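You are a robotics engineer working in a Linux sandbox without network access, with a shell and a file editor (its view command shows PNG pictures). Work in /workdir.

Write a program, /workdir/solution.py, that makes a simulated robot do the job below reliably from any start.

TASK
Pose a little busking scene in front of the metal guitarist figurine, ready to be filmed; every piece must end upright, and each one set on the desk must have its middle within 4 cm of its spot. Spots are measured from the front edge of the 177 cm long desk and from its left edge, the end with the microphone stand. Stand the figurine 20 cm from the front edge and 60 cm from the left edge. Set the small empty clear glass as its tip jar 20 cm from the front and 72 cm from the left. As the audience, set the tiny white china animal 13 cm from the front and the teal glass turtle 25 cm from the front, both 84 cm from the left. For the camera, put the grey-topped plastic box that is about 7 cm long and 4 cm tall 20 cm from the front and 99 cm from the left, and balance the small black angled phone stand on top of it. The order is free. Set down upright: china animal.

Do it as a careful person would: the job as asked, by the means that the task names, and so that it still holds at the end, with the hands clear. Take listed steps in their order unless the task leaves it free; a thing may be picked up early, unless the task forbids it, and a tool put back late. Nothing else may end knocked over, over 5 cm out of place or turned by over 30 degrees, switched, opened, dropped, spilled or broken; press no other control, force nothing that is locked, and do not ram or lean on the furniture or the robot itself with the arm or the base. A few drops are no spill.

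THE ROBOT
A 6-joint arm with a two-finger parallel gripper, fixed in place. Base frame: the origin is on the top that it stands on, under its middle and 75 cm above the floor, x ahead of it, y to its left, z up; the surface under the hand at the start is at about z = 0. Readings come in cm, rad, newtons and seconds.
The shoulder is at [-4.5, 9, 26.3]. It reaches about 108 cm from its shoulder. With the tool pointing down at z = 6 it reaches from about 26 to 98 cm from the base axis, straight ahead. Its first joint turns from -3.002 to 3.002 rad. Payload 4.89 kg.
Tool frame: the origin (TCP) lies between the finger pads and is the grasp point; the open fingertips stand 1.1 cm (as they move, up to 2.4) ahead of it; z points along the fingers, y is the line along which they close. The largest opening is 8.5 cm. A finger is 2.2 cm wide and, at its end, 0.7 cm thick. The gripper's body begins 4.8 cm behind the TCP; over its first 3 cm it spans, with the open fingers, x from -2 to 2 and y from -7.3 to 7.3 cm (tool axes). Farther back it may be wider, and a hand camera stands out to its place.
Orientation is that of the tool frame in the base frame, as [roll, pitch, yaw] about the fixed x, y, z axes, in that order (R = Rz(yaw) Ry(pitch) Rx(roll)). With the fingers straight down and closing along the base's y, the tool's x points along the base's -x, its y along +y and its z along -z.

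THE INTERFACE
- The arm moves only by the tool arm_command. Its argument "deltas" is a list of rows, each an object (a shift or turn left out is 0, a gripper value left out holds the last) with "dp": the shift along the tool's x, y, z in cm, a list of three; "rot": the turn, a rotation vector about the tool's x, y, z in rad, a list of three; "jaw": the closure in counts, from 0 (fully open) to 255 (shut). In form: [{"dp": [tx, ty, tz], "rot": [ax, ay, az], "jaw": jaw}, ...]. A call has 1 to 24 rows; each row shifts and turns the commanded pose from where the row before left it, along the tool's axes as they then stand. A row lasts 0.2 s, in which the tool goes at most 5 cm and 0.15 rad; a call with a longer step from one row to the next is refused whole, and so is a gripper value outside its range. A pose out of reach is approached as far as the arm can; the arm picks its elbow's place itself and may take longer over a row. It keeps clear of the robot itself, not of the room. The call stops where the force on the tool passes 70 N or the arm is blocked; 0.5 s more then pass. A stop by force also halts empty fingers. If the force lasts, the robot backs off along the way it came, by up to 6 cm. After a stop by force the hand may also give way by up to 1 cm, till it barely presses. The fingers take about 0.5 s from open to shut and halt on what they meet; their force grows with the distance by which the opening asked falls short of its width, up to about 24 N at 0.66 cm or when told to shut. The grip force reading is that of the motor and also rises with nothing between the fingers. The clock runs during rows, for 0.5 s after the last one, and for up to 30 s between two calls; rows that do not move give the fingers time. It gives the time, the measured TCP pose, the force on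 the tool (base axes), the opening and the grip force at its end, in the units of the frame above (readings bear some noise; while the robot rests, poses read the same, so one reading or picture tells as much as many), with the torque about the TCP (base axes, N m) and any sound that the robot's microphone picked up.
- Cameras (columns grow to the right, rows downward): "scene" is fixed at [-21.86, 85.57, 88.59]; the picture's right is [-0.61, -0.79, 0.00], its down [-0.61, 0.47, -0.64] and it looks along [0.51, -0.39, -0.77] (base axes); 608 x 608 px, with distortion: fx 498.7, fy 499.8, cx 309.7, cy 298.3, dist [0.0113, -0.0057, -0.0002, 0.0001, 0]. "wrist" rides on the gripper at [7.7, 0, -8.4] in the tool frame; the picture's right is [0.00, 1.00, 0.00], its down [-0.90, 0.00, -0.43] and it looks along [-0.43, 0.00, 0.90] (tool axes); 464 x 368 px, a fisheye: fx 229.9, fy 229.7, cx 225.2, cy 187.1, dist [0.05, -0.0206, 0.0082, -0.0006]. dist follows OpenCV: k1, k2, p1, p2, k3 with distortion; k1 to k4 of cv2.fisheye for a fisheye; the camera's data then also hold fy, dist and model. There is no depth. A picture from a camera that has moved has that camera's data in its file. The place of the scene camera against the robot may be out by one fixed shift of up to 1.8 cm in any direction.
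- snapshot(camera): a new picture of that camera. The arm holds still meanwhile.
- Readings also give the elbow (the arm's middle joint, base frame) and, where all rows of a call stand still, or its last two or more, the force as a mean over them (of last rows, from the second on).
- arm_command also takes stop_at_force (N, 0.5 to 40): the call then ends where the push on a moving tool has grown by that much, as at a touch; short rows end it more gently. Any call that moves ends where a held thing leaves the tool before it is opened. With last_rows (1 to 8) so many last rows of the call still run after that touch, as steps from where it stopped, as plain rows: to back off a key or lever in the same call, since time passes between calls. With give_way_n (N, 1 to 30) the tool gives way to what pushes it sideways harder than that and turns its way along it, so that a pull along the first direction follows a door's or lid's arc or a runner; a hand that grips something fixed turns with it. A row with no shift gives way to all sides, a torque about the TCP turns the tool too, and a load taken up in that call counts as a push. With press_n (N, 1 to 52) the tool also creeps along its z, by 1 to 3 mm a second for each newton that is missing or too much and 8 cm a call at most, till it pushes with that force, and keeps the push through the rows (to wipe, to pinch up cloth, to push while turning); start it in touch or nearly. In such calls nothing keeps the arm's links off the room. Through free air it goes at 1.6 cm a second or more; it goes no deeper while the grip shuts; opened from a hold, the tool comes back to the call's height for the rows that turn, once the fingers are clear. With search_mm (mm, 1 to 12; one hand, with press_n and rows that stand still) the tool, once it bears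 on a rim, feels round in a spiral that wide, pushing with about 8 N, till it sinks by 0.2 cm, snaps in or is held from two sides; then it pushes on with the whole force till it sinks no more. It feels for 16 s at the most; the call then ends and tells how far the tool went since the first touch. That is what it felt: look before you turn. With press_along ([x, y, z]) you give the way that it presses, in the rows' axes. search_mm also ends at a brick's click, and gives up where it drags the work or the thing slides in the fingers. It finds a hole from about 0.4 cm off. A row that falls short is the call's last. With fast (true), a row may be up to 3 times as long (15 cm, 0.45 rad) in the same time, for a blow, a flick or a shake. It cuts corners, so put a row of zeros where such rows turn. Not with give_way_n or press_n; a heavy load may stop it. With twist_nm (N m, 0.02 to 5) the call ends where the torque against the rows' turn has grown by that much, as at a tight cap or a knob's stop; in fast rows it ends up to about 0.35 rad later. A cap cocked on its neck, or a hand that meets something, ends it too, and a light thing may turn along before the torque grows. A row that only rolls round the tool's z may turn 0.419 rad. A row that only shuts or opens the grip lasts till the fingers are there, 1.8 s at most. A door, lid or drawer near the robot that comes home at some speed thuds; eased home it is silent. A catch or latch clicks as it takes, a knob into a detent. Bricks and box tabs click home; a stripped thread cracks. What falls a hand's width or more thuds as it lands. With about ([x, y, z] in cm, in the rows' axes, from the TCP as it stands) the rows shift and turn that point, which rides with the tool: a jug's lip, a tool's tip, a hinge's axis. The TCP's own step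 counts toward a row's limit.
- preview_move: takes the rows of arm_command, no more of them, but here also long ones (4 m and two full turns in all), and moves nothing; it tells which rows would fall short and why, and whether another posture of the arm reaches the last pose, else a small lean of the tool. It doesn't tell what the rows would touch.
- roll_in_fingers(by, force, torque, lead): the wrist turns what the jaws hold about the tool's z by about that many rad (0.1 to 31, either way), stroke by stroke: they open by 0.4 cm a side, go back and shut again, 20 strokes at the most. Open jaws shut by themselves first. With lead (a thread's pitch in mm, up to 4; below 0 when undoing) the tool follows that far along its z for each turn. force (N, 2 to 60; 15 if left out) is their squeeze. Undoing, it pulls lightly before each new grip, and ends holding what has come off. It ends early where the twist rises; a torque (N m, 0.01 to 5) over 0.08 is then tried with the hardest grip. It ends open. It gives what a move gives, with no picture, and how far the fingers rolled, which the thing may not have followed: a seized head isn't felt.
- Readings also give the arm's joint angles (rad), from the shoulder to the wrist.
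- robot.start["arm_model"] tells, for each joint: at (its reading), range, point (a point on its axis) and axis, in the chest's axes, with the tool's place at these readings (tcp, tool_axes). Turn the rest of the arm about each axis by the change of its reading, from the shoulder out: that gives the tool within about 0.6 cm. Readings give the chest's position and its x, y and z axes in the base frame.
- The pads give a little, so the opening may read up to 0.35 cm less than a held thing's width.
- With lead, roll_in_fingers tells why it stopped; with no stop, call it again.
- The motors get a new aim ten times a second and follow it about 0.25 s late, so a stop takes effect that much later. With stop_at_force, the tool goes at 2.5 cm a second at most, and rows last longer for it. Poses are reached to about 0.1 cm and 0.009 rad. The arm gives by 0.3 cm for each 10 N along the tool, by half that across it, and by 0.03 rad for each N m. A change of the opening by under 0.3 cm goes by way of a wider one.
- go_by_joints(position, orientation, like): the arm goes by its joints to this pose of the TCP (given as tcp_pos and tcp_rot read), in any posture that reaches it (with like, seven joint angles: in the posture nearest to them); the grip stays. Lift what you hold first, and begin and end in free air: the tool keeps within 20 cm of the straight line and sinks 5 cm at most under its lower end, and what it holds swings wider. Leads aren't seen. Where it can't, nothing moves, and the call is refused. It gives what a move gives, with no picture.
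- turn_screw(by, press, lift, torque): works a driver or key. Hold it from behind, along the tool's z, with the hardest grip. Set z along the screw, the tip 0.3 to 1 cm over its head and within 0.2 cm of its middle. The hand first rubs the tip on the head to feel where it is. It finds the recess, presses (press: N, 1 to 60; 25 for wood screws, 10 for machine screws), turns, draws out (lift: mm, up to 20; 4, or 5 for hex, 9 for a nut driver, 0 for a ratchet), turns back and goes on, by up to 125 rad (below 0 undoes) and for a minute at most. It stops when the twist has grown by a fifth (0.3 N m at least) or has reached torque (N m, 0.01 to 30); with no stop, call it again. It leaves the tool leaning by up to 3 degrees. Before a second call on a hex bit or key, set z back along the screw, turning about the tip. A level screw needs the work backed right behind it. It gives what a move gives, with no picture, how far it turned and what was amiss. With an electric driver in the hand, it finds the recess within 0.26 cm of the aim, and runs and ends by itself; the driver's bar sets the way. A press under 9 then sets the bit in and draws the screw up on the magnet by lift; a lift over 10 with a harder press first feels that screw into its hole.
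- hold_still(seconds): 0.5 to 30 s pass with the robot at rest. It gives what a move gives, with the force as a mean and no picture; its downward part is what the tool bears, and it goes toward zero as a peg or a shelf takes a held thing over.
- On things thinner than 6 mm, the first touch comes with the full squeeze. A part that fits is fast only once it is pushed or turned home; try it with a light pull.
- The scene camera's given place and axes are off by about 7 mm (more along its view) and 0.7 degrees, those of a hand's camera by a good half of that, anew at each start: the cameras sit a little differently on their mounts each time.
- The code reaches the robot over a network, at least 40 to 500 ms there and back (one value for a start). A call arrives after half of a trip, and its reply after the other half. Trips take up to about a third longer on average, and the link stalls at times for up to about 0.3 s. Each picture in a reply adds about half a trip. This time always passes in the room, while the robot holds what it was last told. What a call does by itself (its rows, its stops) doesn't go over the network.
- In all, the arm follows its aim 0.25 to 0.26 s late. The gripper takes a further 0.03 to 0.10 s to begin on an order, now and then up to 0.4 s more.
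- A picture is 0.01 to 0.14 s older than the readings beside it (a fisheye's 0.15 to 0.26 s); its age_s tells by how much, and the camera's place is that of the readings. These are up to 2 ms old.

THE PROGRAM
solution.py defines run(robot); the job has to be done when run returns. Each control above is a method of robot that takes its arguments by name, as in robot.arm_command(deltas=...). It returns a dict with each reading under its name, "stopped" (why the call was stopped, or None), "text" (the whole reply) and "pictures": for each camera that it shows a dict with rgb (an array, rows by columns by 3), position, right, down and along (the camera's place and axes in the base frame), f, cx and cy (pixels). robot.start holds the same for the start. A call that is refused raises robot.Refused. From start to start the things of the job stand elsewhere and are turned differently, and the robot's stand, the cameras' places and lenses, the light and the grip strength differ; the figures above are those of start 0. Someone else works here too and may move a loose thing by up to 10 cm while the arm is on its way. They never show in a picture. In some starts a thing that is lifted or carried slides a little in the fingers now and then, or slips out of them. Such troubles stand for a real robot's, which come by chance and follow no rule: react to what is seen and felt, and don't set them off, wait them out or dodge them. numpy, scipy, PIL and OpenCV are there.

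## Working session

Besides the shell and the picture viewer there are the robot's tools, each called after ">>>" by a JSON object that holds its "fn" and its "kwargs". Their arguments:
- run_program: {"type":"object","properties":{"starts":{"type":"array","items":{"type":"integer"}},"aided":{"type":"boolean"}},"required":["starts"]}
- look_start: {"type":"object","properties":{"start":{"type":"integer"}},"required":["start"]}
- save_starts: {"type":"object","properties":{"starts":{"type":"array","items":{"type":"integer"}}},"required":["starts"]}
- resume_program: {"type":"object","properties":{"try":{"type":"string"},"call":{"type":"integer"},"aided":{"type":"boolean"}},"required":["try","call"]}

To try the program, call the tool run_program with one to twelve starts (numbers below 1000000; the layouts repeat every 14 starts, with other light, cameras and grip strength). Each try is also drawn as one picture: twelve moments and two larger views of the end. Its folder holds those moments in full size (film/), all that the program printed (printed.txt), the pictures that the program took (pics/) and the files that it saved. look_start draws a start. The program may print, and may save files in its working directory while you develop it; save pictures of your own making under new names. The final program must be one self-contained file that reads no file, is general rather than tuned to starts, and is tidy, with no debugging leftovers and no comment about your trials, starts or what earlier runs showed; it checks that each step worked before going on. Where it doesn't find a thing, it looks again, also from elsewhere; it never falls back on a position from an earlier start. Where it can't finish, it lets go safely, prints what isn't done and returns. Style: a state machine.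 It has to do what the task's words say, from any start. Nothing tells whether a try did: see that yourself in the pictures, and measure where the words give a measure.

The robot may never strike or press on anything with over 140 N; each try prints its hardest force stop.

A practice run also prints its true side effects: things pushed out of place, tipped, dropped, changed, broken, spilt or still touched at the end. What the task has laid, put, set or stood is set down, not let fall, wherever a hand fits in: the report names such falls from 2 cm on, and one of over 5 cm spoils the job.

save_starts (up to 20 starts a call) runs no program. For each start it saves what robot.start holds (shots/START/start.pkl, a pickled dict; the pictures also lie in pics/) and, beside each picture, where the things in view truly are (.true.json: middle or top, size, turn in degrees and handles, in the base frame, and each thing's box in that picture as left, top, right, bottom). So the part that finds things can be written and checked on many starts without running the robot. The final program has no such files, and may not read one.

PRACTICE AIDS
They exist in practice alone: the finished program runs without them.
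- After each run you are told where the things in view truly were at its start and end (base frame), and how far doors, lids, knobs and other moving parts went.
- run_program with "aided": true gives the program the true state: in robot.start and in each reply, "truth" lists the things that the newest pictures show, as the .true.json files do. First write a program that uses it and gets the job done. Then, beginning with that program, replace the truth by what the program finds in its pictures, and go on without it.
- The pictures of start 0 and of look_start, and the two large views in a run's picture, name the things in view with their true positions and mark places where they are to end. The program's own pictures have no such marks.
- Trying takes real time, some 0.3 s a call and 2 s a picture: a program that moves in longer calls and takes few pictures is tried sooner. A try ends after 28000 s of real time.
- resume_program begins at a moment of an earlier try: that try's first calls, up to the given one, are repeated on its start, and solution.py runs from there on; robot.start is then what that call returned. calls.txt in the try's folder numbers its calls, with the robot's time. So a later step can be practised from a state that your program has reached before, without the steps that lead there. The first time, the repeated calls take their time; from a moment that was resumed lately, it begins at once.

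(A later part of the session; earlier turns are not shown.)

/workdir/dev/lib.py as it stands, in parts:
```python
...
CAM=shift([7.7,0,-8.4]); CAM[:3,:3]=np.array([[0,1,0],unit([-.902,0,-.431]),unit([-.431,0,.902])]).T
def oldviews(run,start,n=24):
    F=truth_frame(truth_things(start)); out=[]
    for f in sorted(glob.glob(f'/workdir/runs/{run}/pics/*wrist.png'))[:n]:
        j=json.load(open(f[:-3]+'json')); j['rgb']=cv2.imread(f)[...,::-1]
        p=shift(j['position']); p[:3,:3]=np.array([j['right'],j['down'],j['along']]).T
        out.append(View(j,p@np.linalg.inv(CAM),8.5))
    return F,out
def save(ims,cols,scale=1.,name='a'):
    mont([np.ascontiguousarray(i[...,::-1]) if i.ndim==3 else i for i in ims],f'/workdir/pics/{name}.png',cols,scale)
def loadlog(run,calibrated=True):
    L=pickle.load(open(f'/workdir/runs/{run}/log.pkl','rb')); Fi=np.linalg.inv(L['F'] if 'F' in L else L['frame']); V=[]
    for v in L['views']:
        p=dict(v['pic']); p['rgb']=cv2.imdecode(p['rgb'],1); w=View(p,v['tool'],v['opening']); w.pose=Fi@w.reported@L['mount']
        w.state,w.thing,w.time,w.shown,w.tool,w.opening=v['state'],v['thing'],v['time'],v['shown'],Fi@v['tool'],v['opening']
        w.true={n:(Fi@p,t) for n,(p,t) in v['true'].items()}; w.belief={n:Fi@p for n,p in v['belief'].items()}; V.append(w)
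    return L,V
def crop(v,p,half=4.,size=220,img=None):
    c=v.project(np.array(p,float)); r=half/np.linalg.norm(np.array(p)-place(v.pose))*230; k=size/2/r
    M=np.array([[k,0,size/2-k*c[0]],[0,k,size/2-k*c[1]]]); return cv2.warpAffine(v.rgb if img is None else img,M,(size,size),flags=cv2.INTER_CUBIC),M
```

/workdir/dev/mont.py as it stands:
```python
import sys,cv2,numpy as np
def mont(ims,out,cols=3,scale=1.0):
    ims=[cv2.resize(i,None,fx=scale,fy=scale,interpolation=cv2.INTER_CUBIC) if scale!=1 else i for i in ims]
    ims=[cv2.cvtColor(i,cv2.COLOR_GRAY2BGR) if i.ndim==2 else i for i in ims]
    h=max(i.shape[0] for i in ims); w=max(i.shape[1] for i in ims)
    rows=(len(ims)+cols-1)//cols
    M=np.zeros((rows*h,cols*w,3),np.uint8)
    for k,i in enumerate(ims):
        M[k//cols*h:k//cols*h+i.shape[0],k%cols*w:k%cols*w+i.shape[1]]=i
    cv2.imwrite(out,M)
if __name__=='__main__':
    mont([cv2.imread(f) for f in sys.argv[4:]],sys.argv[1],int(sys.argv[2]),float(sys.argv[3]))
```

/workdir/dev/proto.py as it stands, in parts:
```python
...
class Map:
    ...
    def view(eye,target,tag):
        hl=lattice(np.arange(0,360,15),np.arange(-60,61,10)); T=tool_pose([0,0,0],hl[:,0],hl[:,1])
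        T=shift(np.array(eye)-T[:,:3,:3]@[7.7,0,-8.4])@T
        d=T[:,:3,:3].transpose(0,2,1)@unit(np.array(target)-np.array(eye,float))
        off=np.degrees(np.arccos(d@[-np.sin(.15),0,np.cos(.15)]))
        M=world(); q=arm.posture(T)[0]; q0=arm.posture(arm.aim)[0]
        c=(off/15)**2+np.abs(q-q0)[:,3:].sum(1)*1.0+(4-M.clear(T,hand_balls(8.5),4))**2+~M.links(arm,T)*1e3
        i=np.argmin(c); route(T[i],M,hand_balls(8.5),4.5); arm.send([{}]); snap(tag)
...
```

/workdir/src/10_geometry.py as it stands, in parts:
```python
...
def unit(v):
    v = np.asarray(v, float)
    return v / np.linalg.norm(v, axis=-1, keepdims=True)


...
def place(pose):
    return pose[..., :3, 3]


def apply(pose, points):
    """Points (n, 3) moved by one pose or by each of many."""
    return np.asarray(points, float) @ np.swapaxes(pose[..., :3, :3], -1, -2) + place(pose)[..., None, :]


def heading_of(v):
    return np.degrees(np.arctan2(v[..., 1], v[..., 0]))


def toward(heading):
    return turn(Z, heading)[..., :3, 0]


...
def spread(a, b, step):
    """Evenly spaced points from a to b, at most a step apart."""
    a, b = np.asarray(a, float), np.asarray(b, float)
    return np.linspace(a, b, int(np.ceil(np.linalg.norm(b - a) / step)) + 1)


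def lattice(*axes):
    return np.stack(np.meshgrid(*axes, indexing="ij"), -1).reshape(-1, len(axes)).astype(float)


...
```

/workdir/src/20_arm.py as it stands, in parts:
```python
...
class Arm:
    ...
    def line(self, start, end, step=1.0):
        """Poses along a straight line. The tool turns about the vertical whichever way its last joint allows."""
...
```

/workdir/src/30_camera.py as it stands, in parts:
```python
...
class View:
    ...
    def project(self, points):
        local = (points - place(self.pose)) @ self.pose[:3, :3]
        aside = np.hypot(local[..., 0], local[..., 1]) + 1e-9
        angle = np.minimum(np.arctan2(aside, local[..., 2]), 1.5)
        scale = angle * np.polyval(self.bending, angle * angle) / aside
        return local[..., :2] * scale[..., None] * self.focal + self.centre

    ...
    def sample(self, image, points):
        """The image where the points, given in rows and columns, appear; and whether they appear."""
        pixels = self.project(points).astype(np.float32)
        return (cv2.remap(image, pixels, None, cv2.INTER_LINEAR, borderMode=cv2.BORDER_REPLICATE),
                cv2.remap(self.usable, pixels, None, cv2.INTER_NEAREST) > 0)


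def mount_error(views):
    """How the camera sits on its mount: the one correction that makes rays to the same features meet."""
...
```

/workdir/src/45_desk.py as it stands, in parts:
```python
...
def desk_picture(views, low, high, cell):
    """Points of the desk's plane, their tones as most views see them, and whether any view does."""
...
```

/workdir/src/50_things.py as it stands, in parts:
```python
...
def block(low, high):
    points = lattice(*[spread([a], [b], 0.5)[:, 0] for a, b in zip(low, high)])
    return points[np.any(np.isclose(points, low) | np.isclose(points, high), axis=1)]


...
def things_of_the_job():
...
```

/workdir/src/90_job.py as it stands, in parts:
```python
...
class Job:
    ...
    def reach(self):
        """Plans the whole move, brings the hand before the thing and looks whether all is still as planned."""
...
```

View /workdir/pics/a.png

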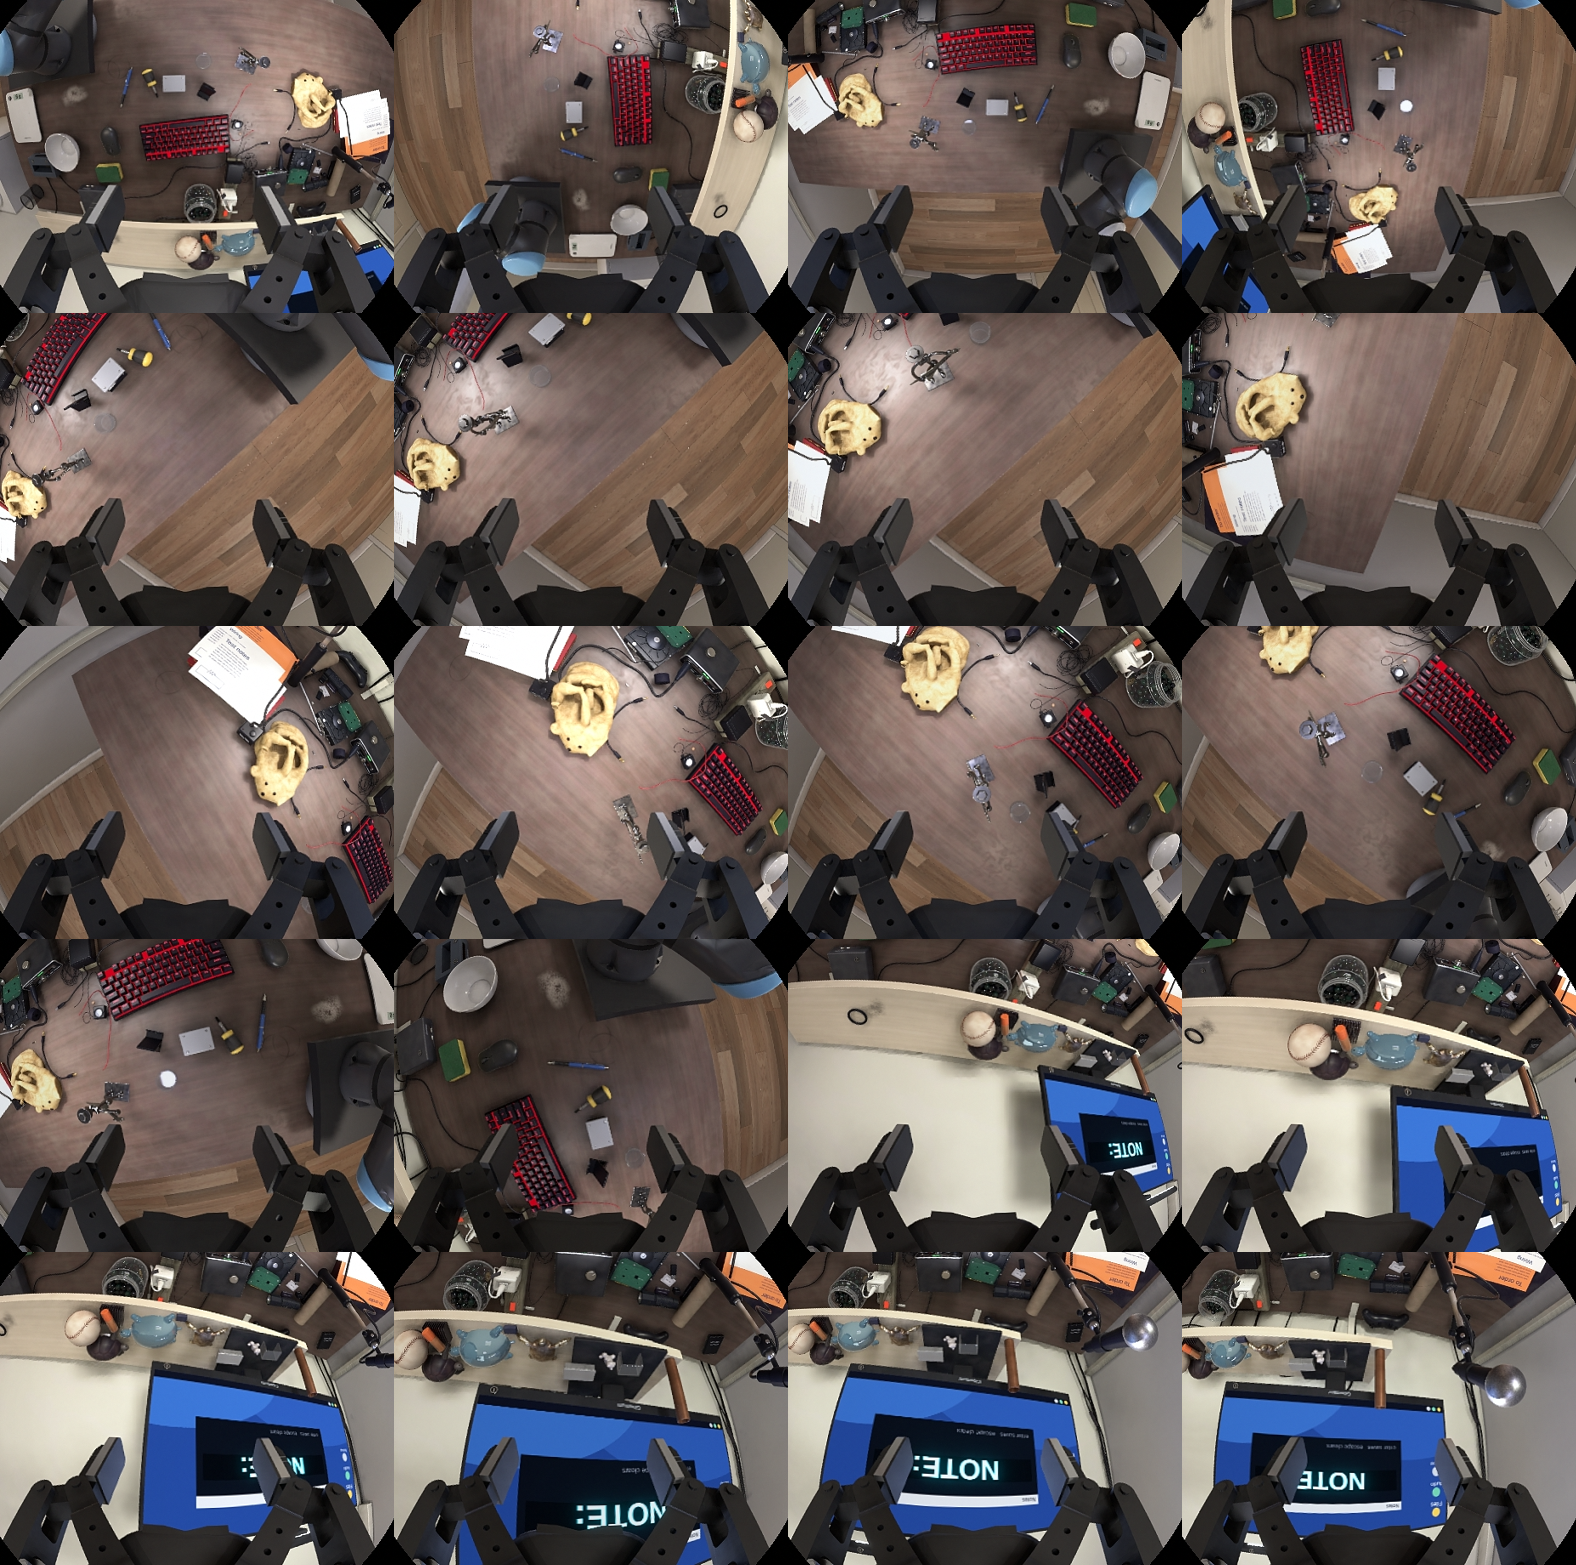

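```bash
cd /workdir/dev && cat > p2.py <<'EOF'
from lib import *
ims=[]
def sets():
    for r in ('013_start0','013_start2','013_start9'):
        L,V=loadlog(r); yield r,V[:4],V[:9]
    for s in (1,6):
        F,V=oldviews(f'008_start{s}',s); E=mount_error(V[:12])
        for v in V: v.pose=np.linalg.inv(F)@v.reported@E
        yield s,V[:3],V[:10]
for r,A,B in sets():
    for W in (A,B):
        g,t,seen=desk_picture(W,(-25,-35),(175,75),.5)
        c=np.median(t[seen&(g[...,1]>2)&(g[...,1]<30)&(g[...,0]>5)&(g[...,0]<120)],0); f=np.median(t[seen&(g[...,1]<-2)&(g[...,1]>-20)&(g[...,0]>5)&(g[...,0]<120)],0)
        print(r,c,f)
        im=np.dstack([128+(t[...,1]-c[1])*700,128+(t[...,0]-c[0])*40,128+(t[...,2]-c[2])*700]).clip(0,255).astype(np.uint8); im[~seen]=0
        ims.append(np.ascontiguousarray(im.transpose(1,0,2)[::-1]))
save(ims,4,1.)
EOF
python3 p2.py
```

```text
013_start0 [ 4.72  0.17 -0.07] [ 4.66  0.19 -0.16]
013_start0 [ 4.72  0.17 -0.06] [ 4.67  0.21 -0.18]
013_start2 [ 4.75  0.2  -0.1 ] [ 4.72  0.24 -0.21]
013_start2 [ 4.75  0.2  -0.09] [ 4.71  0.24 -0.22]
013_start9 [ 4.7   0.16 -0.02] [ 4.68  0.12 -0.07]
013_start9 [ 4.75  0.15 -0.01] [ 4.7   0.19 -0.13]
1 [ 4.79  0.19 -0.06] [ 4.68  0.24 -0.18]
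1 [ 4.75  0.19 -0.06] [ 4.7   0.23 -0.17]
6 [ 4.94  0.17 -0.02] [ 4.95  0.21 -0.14]
6 [ 4.93  0.17 -0.02] [ 4.94  0.21 -0.14]
```

View /workdir/pics/a.png

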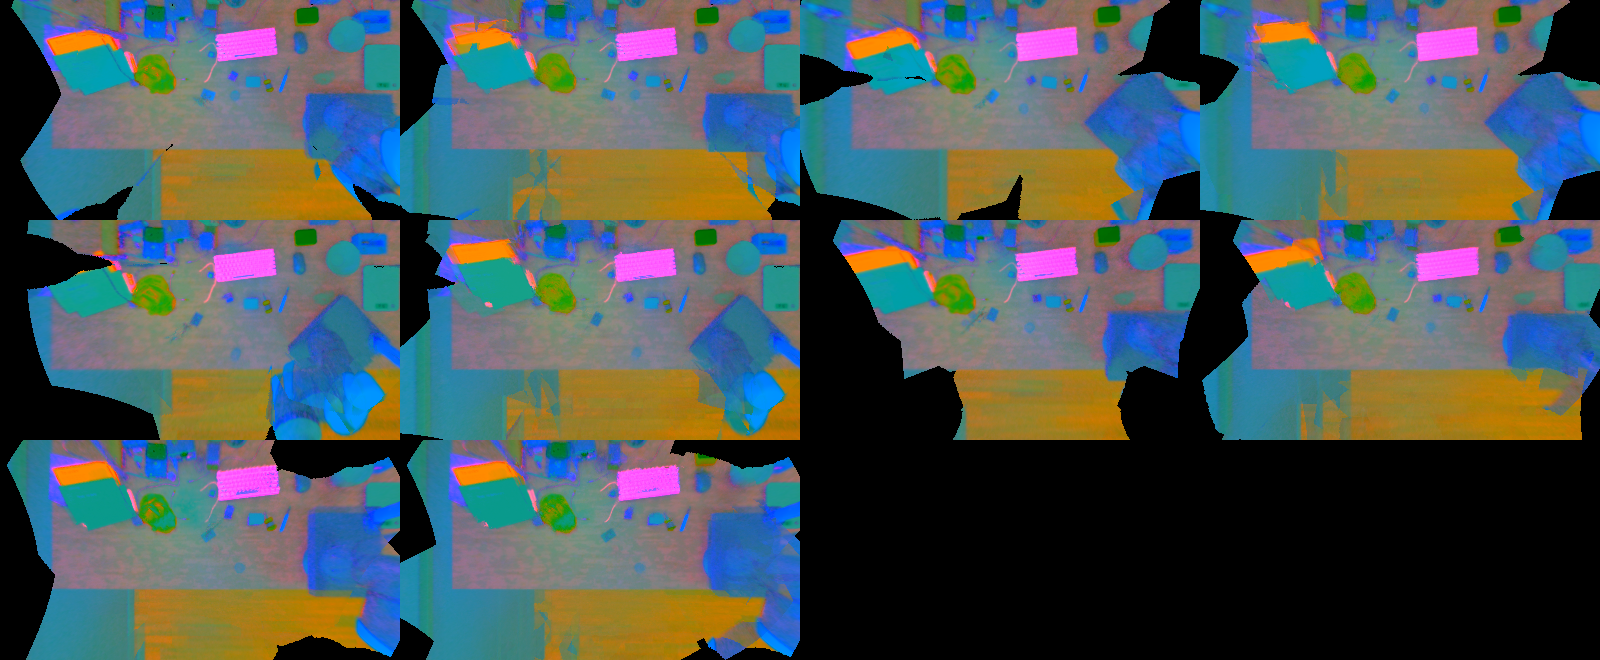

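```bash
cd /workdir && cat > src/45_desk.py <<'EOF'
# ---------------------------------------------------------------- the desk's edges


def desk_picture(views, low, high, cell):
    """Points of the desk's plane, their tones as most views see them, and whether any view does."""
    xs, ys = np.arange(low[0], high[0], cell), np.arange(low[1], high[1], cell)
    ground = lattice(xs, ys, [0]).reshape(len(xs), len(ys), 3)
    tones, seen = map(np.array, zip(*[view.sample(view.tones, ground) for view in views]))
    seen &= [np.linalg.norm(ground - place(view.pose), axis=-1) < 2.2 * place(view.pose)[2] for view in views]
    layers = np.ma.masked_array(tones, np.repeat(~seen[..., None], 3, -1))
    return ground, np.ma.median(layers, axis=0).filled(0), seen.any(0)


def desk_tone(views, base, under_hand):
    """The desk's usual tone, taken from the strip between the robot's stand and the hand."""
    out = unit(under_hand - base)
    along, across = lattice(spread([22], [np.linalg.norm(under_hand - base) + 4], 0.5)[:, 0], range(-4, 5)).T
    strip = (base + np.outer(along, out) + np.outer(across, np.cross(Z, out)))[None]
    return np.median(np.vstack([tones[seen] for tones, seen in (view.sample(view.tones, strip) for view in views)]), 0)


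def longest_edge(views, tone, low, high, headings, origin, reach, cell=0.4):
    """The longest straight line, within reach of an origin, at which the desk's colour ends.

    Gives its outward normal, its distance from the origin and its length."""
    ground, tones, seen = desk_picture(views, low, high, cell)
    strange = np.linalg.norm(cv2.GaussianBlur(tones, None, 0.4 / cell)[..., 1:] - tone[1:], axis=-1)
    strange = cv2.GaussianBlur((strange / 0.06 - 0.7).clip(0, 1), None, 0.4 / cell)
    slopes = np.stack(np.gradient(strange, cell), -1)
    edgy = ndimage.minimum_filter(seen, int(3 / cell)) & (np.linalg.norm(slopes, axis=-1) > 0.02)
    slopes, points = slopes[edgy], ground[edgy] - origin
    best, count = (X, 0.0, 0.0), int(reach[1] / cell * 4)
    for normal in toward(headings):
        bins = np.rint(points @ normal / cell * 4).astype(int)
        near = (bins >= reach[0] / cell * 4) & (bins < count)
        sums = np.bincount(bins[near], slopes[near] @ normal[:2], count).astype(float)
        lengths = ndimage.gaussian_filter1d(sums, 1.6 / cell) * 5.6 * cell
        if lengths.max() > best[2]:
            best = (normal, np.argmax(lengths) * cell / 4, lengths.max())
    return best


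EOF
cat > dev/s4.py <<'EOF'
from lib import *
def sets():
    for r in sys.argv[1:] or ('013_start0','013_start2','013_start9'):
        L,V=loadlog(r); n=sum(v.state=='find_front' for v in V); yield r,L['F'],V[:n],V[:n+5],place(V[0].tool)
    for s in (1,2,6) if len(sys.argv)==1 else ():
        F,V=oldviews(f'008_start{s}',s); yield s,F,V[:3],V[:10],place(np.linalg.inv(F)@V[0].reported@np.linalg.inv(CAM))
for s,F,A,B,h in sets():
    t=time.time(); E=mount_error(A); b=apply(np.linalg.inv(F),[[6,0,0]])[0]; h=h*[1,1,0]
    for v in B: v.pose=np.linalg.inv(F)@v.reported@E
    tone=desk_tone(A,b,h); f=lambda r:'%.2f %.2f %.1f'%(heading_of(r[0]),r[1],r[2])
    print(s,h,b,tone,f(longest_edge(A,tone,h-100,h+100,np.arange(0,360,.5),b,(3,45))),'other',f(longest_edge(A,tone,[h[0]-100,5],h+100,np.arange(0,360,.5),b,(3,45))),round(time.time()-t))
    E=mount_error(B)
    for v in B: v.pose=np.linalg.inv(F)@v.reported@E
    r=longest_edge(B,tone,[-20,-8],[130,8],np.arange(267,273,.1),b,(3,45),.25); print('  front',f(r),'v at 0/60/100',[round(b[1]+(r[1]-(u-b[0])*r[0][0])/r[0][1],2) for u in (0,60,100)])
    r=longest_edge(B,tone,[-40,1],[100,26],[180],b,(20,177),.25); print('  left',f(r),b[0]-r[1],'other',f(longest_edge(B,tone,[5,1],[100,26],[180],b,(20,177),.25)),f(longest_edge(B,tone,[-40,1],[-2,26],[180],b,(20,177),.25)))
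EOF
cd dev && python3 s4.py
```

```text
013_start0 [95.84 37.56  0.  ] [137.  20.   0.] [ 4.44  0.13 -0.04] -89.50 18.90 67.5 other 101.50 32.30 35.2 2
  front -89.60 19.31 80.8 v at 0/60/100 [np.float64(-0.27), np.float64(0.15), np.float64(0.43)]
  left 180.00 136.75 18.0 0.25 other 180.00 86.12 2.2 180.00 150.50 2.6
013_start2 [84.34 37.06  0.  ] [127.8   18.25   0.  ] [ 4.71  0.18 -0.07] -90.00 18.10 85.4 other 101.00 31.70 29.8 2
  front -89.50 17.62 92.8 v at 0/60/100 [np.float64(-0.49), np.float64(0.03), np.float64(0.38)]
  left 180.00 127.81 20.7 -0.012438725536213724 other 180.00 55.69 1.9 180.00 139.38 1.6
013_start9 [110.96  51.94   0.  ] [132.75  18.25   0.  ] [4.44 0.15 0.  ] -89.50 18.00 76.3 other -1.00 43.00 39.5 2
  front -89.80 18.06 95.9 v at 0/60/100 [np.float64(-0.28), np.float64(-0.07), np.float64(0.07)]
  left 180.00 132.12 22.0 0.6248087427696305 other 180.00 57.81 2.5 0.00 0.00 0.0
1 [95.   35.14  0.  ] [137.  20.   0.] [ 4.49  0.16 -0.03] -89.50 19.20 53.0 other 101.50 32.50 35.1 2
  front -89.50 19.38 78.5 v at 0/60/100 [np.float64(-0.57), np.float64(-0.05), np.float64(0.3)]
  left 180.00 136.88 14.7 0.125 other 180.00 64.75 2.1 180.00 146.81 0.6
2 [84.35 37.07  0.  ] [127.8   18.25   0.  ] [ 4.71  0.18 -0.07] -90.00 18.10 83.3 other 106.50 40.30 31.7 3
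  front -89.40 17.62 84.3 v at 0/60/100 [np.float64(-0.72), np.float64(-0.09), np.float64(0.33)]
  left 180.00 127.69 19.6 0.11256127446378628 other 180.00 55.75 2.1 180.00 141.19 0.8
6 [76.52 15.82  0.  ] [131.  14.   0.] [ 4.94  0.16 -0.01] -90.00 13.90 93.3 other 98.00 35.50 42.8 2
  front -89.90 13.88 106.7 v at 0/60/100 [np.float64(-0.1), np.float64(0.0), np.float64(0.07)]
  left 180.00 130.19 22.6 0.8125 other 180.00 34.56 1.6 0.00 0.00 0.0
```

```bash
cd /workdir/dev && cat > p3.py <<'EOF'
from lib import *
ims=[]
for r in ('013_start0','013_start2','013_start9'):
    L,V=loadlog(r)
    idx=[5,10,11,12]+[i for i,v in enumerate(V) if v.thing=='glass' and v.state in('reach','release')][:2]+[len(V)-3,len(V)-1]
    A=[];B=[]
    for i in idx:
        v=V[i]; p=place(v.true['glass'][0])+1.8*Z
        A.append(crop(v,p,6,190)[0]); t=v.tones; c=crop(v,p,6,190,t)[0]; m=np.median(c.reshape(-1,3),0)
        B.append(np.repeat((128+((c[...,2]-m[2])-(c[...,1]-m[1]))*900).clip(0,255).astype(np.uint8)[...,None],3,2))
    ims+=A+B
save(ims,8,1.)
EOF
python3 p3.py
```

```text
(no output)
```

View /workdir/pics/a.png

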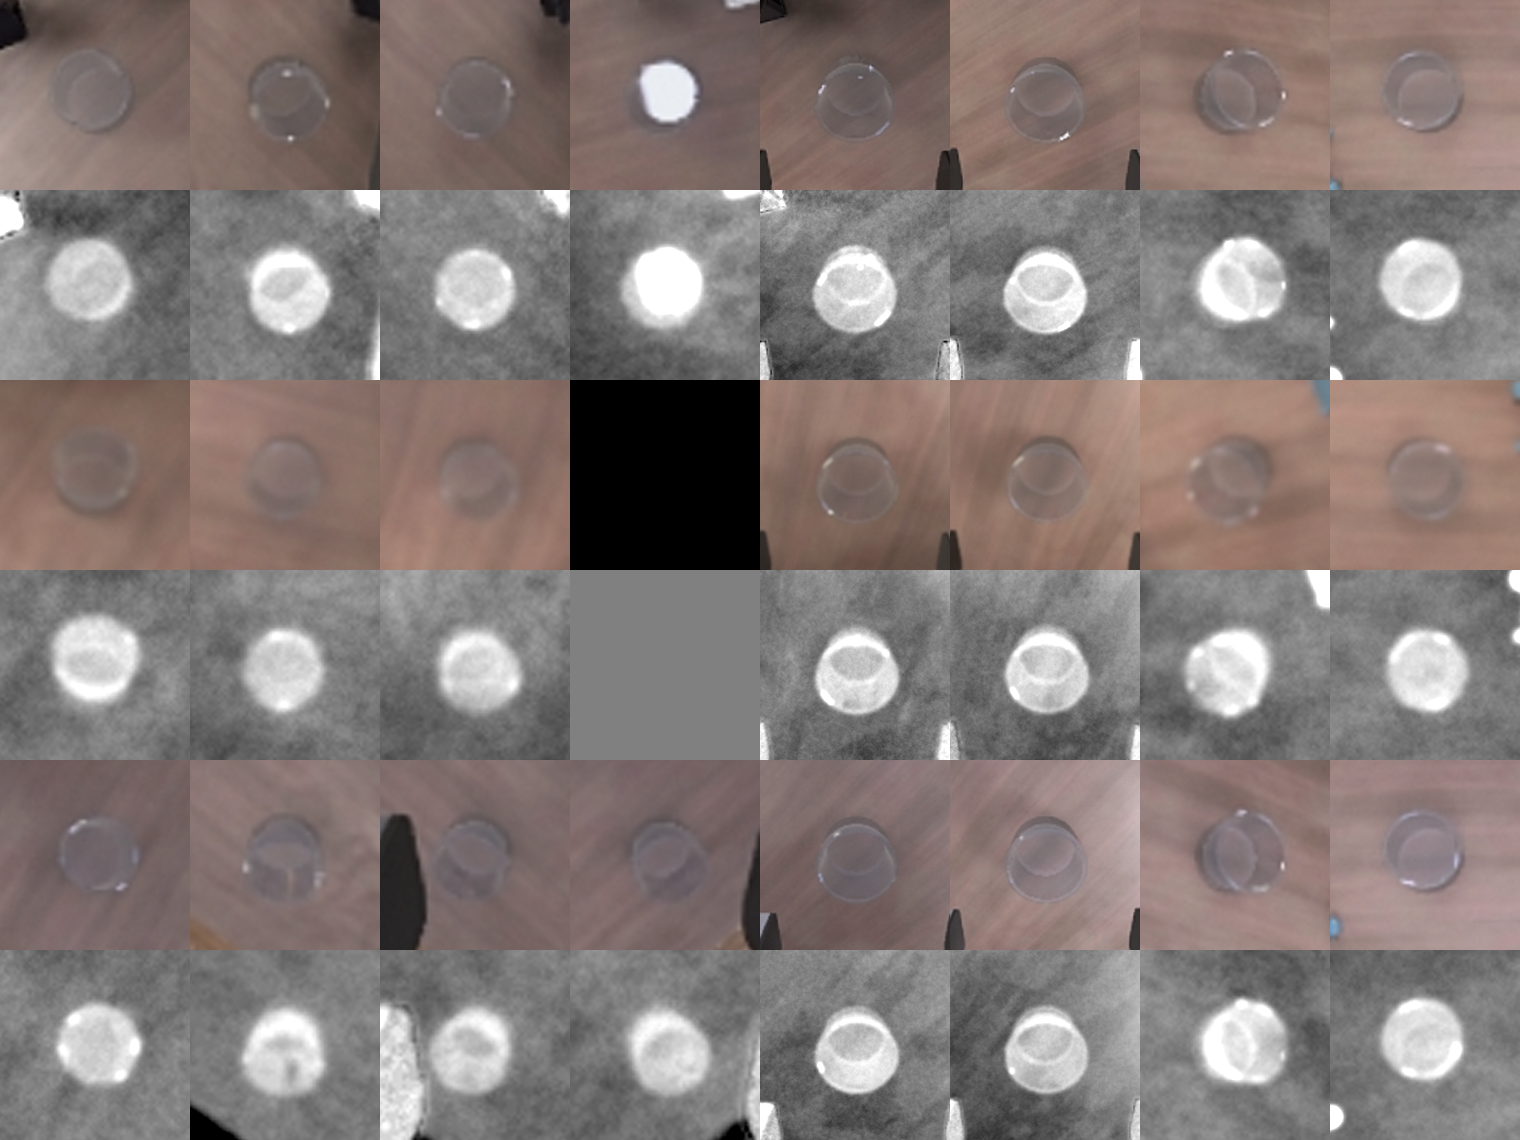

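```bash
cd /workdir/dev && cat > p4.py <<'EOF'
from lib import *
T={t.name:t for t in things_of_the_job()}
def mask(v,parts,pose,er=1):
    m=np.zeros(v.rgb.shape[:2],np.uint8)
    for p in parts: cv2.fillConvexPoly(m,cv2.convexHull(np.rint(v.project(apply(pose,p))).astype(np.int32)),1)
    return m
for r in ('013_start0','013_start2','013_start9'):
    L,V=loadlog(r); b=apply(np.linalg.inv(L['F']),[[6,0,0]])[0]; tone=desk_tone(V[:4],b,place(V[0].tool)*[1,1,0]); print(r,tone)
    for n,parts in [(n,t.parts) for n,t in T.items()]+[('box',[block((-3.3,-2.4,4.1),(3.3,2.4,4.1))]),('guitarist figurine',T['guitarist figurine'].parts[:1])]:
        I=[];O=[]
        for v in V:
            if n not in v.shown or v.state=='carry' or v.true[n][1]>10: continue
            m=mask(v,parts,v.true[n][0]); 
            if (m&v.usable).sum()<.9*m.sum() or m.sum()<30: continue
            e=cv2.erode(m,np.ones((3,3))); o=cv2.dilate(m,np.ones((13,13)))-cv2.dilate(m,np.ones((5,5)))
            if e.sum(): I.append(np.percentile(v.tones[e>0],[15,50,85],axis=0)); O.append(np.median(v.tones[o>0],0))
        I=np.array(I);O=np.array(O)
        print('  %-18s'%n,len(I),'b',np.median(I[:,:,0],0),np.percentile(I[:,1,0],[5,95]),'r',np.median(I[:,:,1],0),'l',np.median(I[:,:,2],0),'out',np.median(O,0),np.percentile(O[:,0],[5,95]),np.percentile(O[:,2]-O[:,1],[5,95]))
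EOF
python3 p4.py
cat > p5.py <<'EOF'
from lib import *
T={t.name:t for t in things_of_the_job()}
ims=[]
for r in ('013_start2',):
    L,V=loadlog(r)
    for n,t in T.items():
        if n=='glass': continue
        c=[i for i,v in enumerate(V) if n in v.shown and v.state!='carry' and v.usable[tuple(np.clip(v.project(place(v.true[n][0])+t.height/2*Z)[::-1].astype(int),0,[367,463]))]]
        near=sorted(c,key=lambda i:np.linalg.norm(place(V[i].pose-V[i].true[n][0])))
        for i in [c[0],c[4],c[7]]+near[:12:3]:
            v=V[i]; P=v.true[n][0]; im,M=crop(v,place(P)+t.height/2*Z,max(np.ptp(t.points,axis=0))*.65+.5,220)
            for p in t.parts: cv2.polylines(im,[cv2.convexHull(np.rint((v.project(apply(P,p))@M[:,:2].T+M[:,2])*16).astype(np.int32))],True,(0,255,0),1,cv2.LINE_AA,4)
            ims.append(im)
save(ims,7,1.)
EOF
python3 p5.py
```

```text
013_start0 [ 4.44  0.13 -0.04]
  guitarist figurine 41 b [4.12 4.34 4.72] [4.26 4.9 ] r [0.03 0.06 0.14] l [-0.08 -0.02  0.  ] out [ 4.87  0.16 -0.07] [4.76 5.07] [-0.26 -0.21]
  glass              46 b [4.74 4.84 4.91] [4.71 4.97] r [0.08 0.11 0.15] l [-0.03 -0.02  0.01] out [ 4.91  0.18 -0.08] [4.72 5.  ] [-0.27 -0.18]
  box                31 b [4.65 5.24 5.3 ] [5.06 5.35] r [0.01 0.01 0.06] l [0.02 0.04 0.05] out [ 4.51  0.16 -0.06] [4.36 4.77] [-0.24 -0.17]
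  phone stand        65 b [3.22 3.52 3.96] [3.29 3.85] r [0.02 0.08 0.14] l [0.   0.1  0.15] out [ 4.76  0.14 -0.05] [4.54 4.96] [-0.23 -0.14]
  turtle             22 b [4.66 4.81 4.92] [4.73 4.88] r [-0.22 -0.18 -0.12] l [0.03 0.06 0.09] out [ 4.9   0.07 -0.12] [4.77 5.04] [-0.21 -0.17]
  china animal       25 b [4.94 5.22 5.39] [4.82 5.37] r [0.03 0.04 0.07] l [-0.02  0.    0.03] out [3.91 0.   0.07] [3.69 4.79] [-0.23  0.13]
  box                30 b [5.21 5.27 5.3 ] [5.09 5.38] r [0.01 0.01 0.02] l [0.03 0.04 0.04] out [ 4.5   0.15 -0.05] [4.28 4.77] [-0.23 -0.16]
  guitarist figurine 43 b [4.15 4.34 4.55] [4.21 4.99] r [0.03 0.05 0.1 ] l [-0.03 -0.01  0.01] out [ 4.93  0.17 -0.07] [4.86 5.02] [-0.27 -0.2 ]
013_start2 [ 4.73  0.17 -0.07]
  guitarist figurine 42 b [4.3  4.51 4.8 ] [4.34 5.  ] r [0.07 0.1  0.18] l [-0.1  -0.05 -0.03] out [ 4.92  0.2  -0.1 ] [4.78 5.08] [-0.33 -0.26]
  glass              41 b [4.76 4.85 4.9 ] [4.77 4.93] r [0.12 0.14 0.16] l [-0.06 -0.05 -0.03] out [ 4.91  0.21 -0.11] [4.79 4.98] [-0.34 -0.26]
  box                41 b [4.77 5.15 5.25] [4.37 5.28] r [0.04 0.04 0.06] l [0.   0.01 0.02] out [ 4.44  0.2  -0.1 ] [4.17 4.6 ] [-0.32 -0.23]
  phone stand        59 b [3.32 3.58 4.06] [3.25 3.93] r [0.06 0.13 0.18] l [-0.04  0.02  0.08] out [ 4.81  0.18 -0.08] [4.59 5.03] [-0.3  -0.19]
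  turtle             22 b [4.73 4.84 4.95] [4.73 4.95] r [-0.18 -0.14 -0.08] l [0.01 0.03 0.06] out [ 4.87  0.11 -0.14] [4.76 5.04] [-0.3  -0.23]
  china animal       21 b [4.66 4.93 5.26] [4.7  5.22] r [0.06 0.07 0.09] l [-0.04 -0.01  0.03] out [ 4.2   0.06 -0.01] [3.8  4.53] [-0.18  0.06]
  box                41 b [5.13 5.21 5.25] [4.4  5.29] r [0.04 0.04 0.05] l [0.01 0.01 0.02] out [ 4.41  0.2  -0.1 ] [4.17 4.57] [-0.32 -0.23]
  guitarist figurine 45 b [4.33 4.48 4.76] [4.31 5.13] r [0.07 0.09 0.15] l [-0.07 -0.04 -0.02] out [ 4.95  0.21 -0.11] [4.88 5.05] [-0.33 -0.26]
013_start9 [4.44 0.15 0.  ]
  guitarist figurine 35 b [4.1  4.29 4.69] [4.19 4.85] r [0.03 0.05 0.14] l [-0.04  0.03  0.05] out [ 4.83  0.15 -0.02] [4.67 5.08] [-0.2  -0.12]
  glass              45 b [4.7  4.78 4.85] [4.64 4.98] r [0.06 0.09 0.13] l [0.02 0.03 0.06] out [ 4.85  0.16 -0.03] [4.69 5.01] [-0.21 -0.14]
  box                26 b [4.3  5.26 5.33] [4.8  5.37] r [-0.01 -0.01  0.05] l [0.06 0.09 0.1 ] out [ 4.53  0.14 -0.01] [4.35 4.79] [-0.18 -0.09]
  phone stand        63 b [3.25 3.61 3.84] [3.46 4.04] r [0.   0.03 0.07] l [0.09 0.17 0.2 ] out [4.74 0.13 0.01] [4.58 5.09] [-0.17 -0.06]
  turtle             23 b [4.76 4.85 4.94] [4.71 4.99] r [-0.23 -0.19 -0.13] l [0.08 0.12 0.14] out [ 4.97  0.06 -0.07] [4.81 5.14] [-0.16 -0.1 ]
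  china animal       35 b [4.89 5.25 5.42] [4.77 5.4 ] r [0.02 0.03 0.05] l [0.02 0.05 0.09] out [ 3.89 -0.02  0.13] [3.77 4.8 ] [-0.16  0.2 ]
  box                26 b [5.24 5.3  5.33] [5.08 5.39] r [-0.01 -0.01  0.  ] l [0.08 0.09 0.09] out [ 4.5   0.13 -0.  ] [4.29 4.79] [-0.17 -0.08]
  guitarist figurine 39 b [4.15 4.27 4.45] [4.15 4.98] r [0.02 0.04 0.08] l [0.02 0.04 0.06] out [ 4.92  0.16 -0.02] [4.82 5.06] [-0.2  -0.13]
```

View /workdir/pics/a.png

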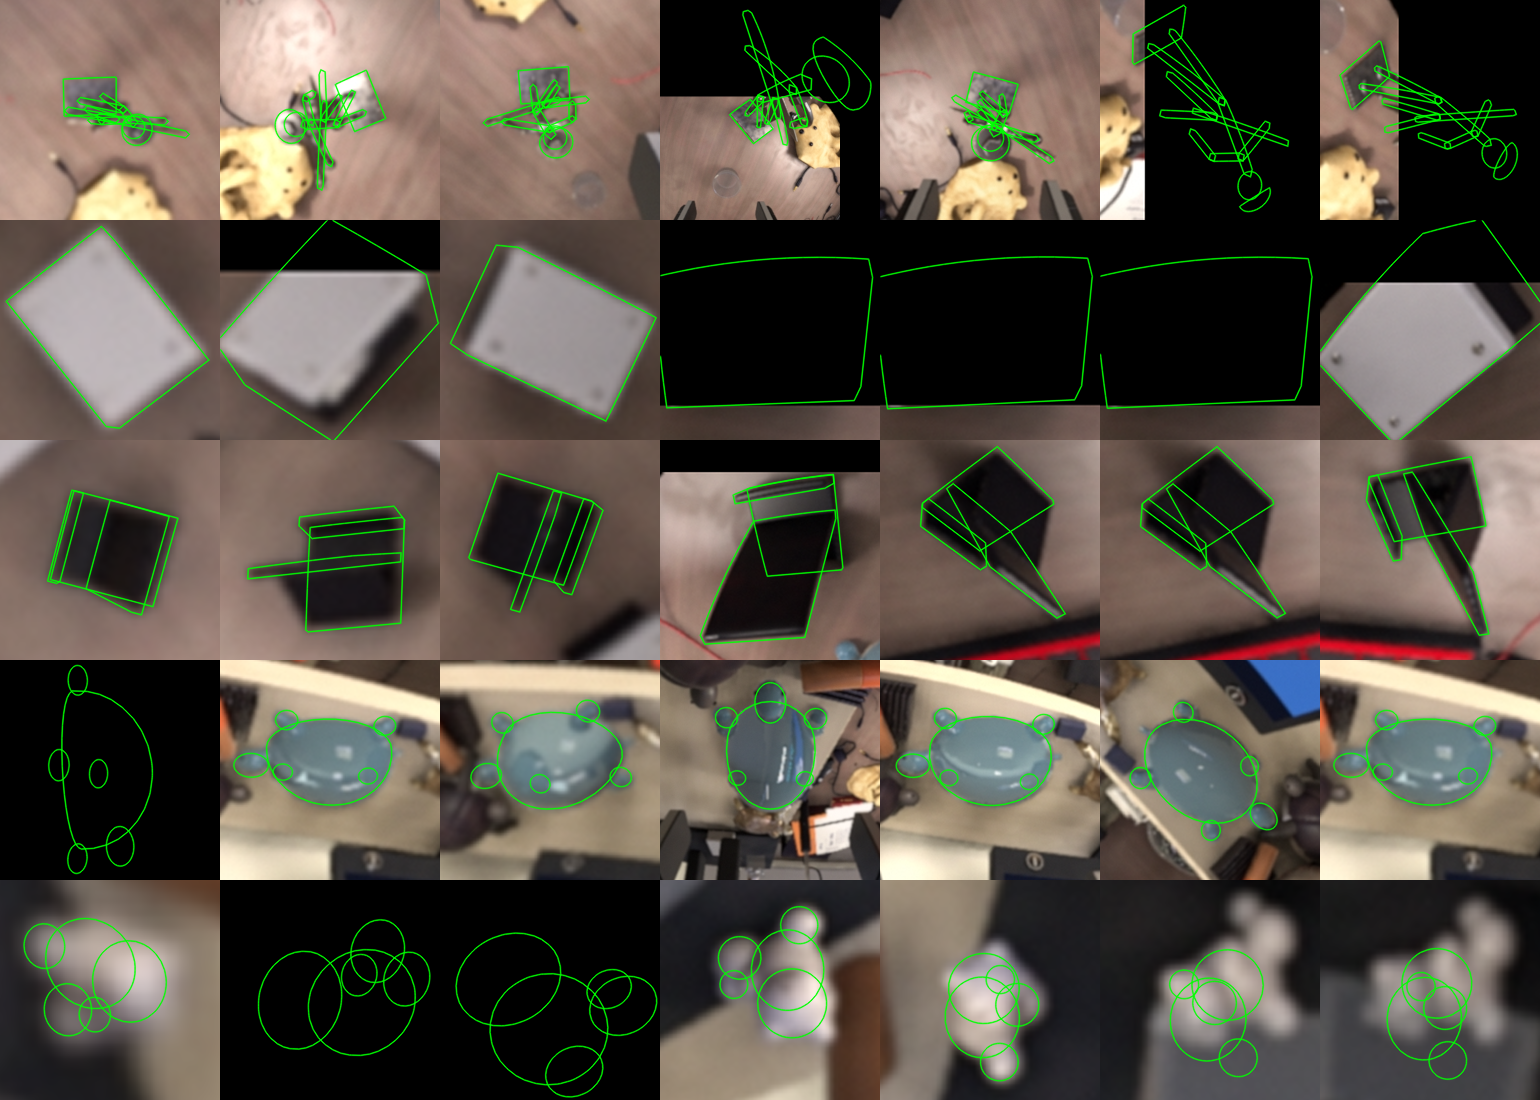

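```bash
cd /workdir/dev && cat > p6.py <<'EOF'
from lib import *
def ramp(x,a,b): return np.clip((x-a)/(b-a),0,1)
S={'phone stand':((-3,-2.6,0),(3,2.6,7.2),.08,lambda t:ramp(t[...,0],4.45,4.1)),'china animal':((-2,-1.4,0),(2,1.4,3.2),.04,lambda t:ramp(t[...,0],4.3,4.7)*ramp(t[...,2]-t[...,1],-.17,-.11)),
 'guitarist figurine':((-5,-3,0),(7,3,18),.12,None)}
ims=[]
logs=[loadlog(r)[1] for r in ('013_start0','013_start2','013_start9')]
for n in ('phone stand','china animal'):
    lo,hi,c,f=S[n]; ax=[np.arange(a,b,c) for a,b in zip(lo,hi)]; G=lattice(*ax).reshape(len(ax[0]),-1,3); A=[];W=[]
    for V in logs:
        last=None
        for v in V:
            if n not in v.shown or v.state=='carry' or v.true[n][1]>10: continue
            P=v.true[n][0]; d=np.linalg.norm(place(P-v.pose))
            if d>(32 if n=='phone stand' else 30): continue
            if n=='phone stand' and v.state=='study' and v.thing==n:
                last=(last or 0)+1
                if last>7: continue
            t,s=v.sample(v.tones,G@P[:3,:3].T+place(P)); A.append(np.where(s,f(t),np.nan).astype(np.float16))
    A=np.array(A); print(n,len(A)); E=np.nanmean(A.astype(np.float32),0).reshape([len(a) for a in ax]); del A
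    np.save(f'/tmp/hull_{n[0]}.npy',E)
    for k in (1,0,2):
        im=ramp(E.max(k),.6,1).T[::-1]; s=c*(55 if n[0]=='p' else 110); im=cv2.cvtColor(cv2.resize((im*255).astype(np.uint8),None,fx=s,fy=s),cv2.COLOR_GRAY2RGB)
        a,b=[i for i in range(3) if i!=k]
        for g in range(-5,8):
            x=int((g-lo[a])/c*s); y=im.shape[0]-int((g-lo[b])/c*s); col=(255,0,0) if g==0 else (0,160,0)
            cv2.line(im,(x,0),(x,999),col,1); cv2.line(im,(0,y),(999,y),col,1)
        ims.append(cv2.copyMakeBorder(im,0,400-im.shape[0],0,450-im.shape[1],0))
for V in logs:
    for v in V:
        if v.thing=='china animal' and v.state in('reach','release'):
            ims.append(cv2.copyMakeBorder(crop(v,place(v.true['china animal'][0])+1.3*Z,2.4,400)[0],0,0,0,50,0))
save(ims[:12],3,.9)
EOF
python3 p6.py
```

```text
phone stand 35
china animal 32
```

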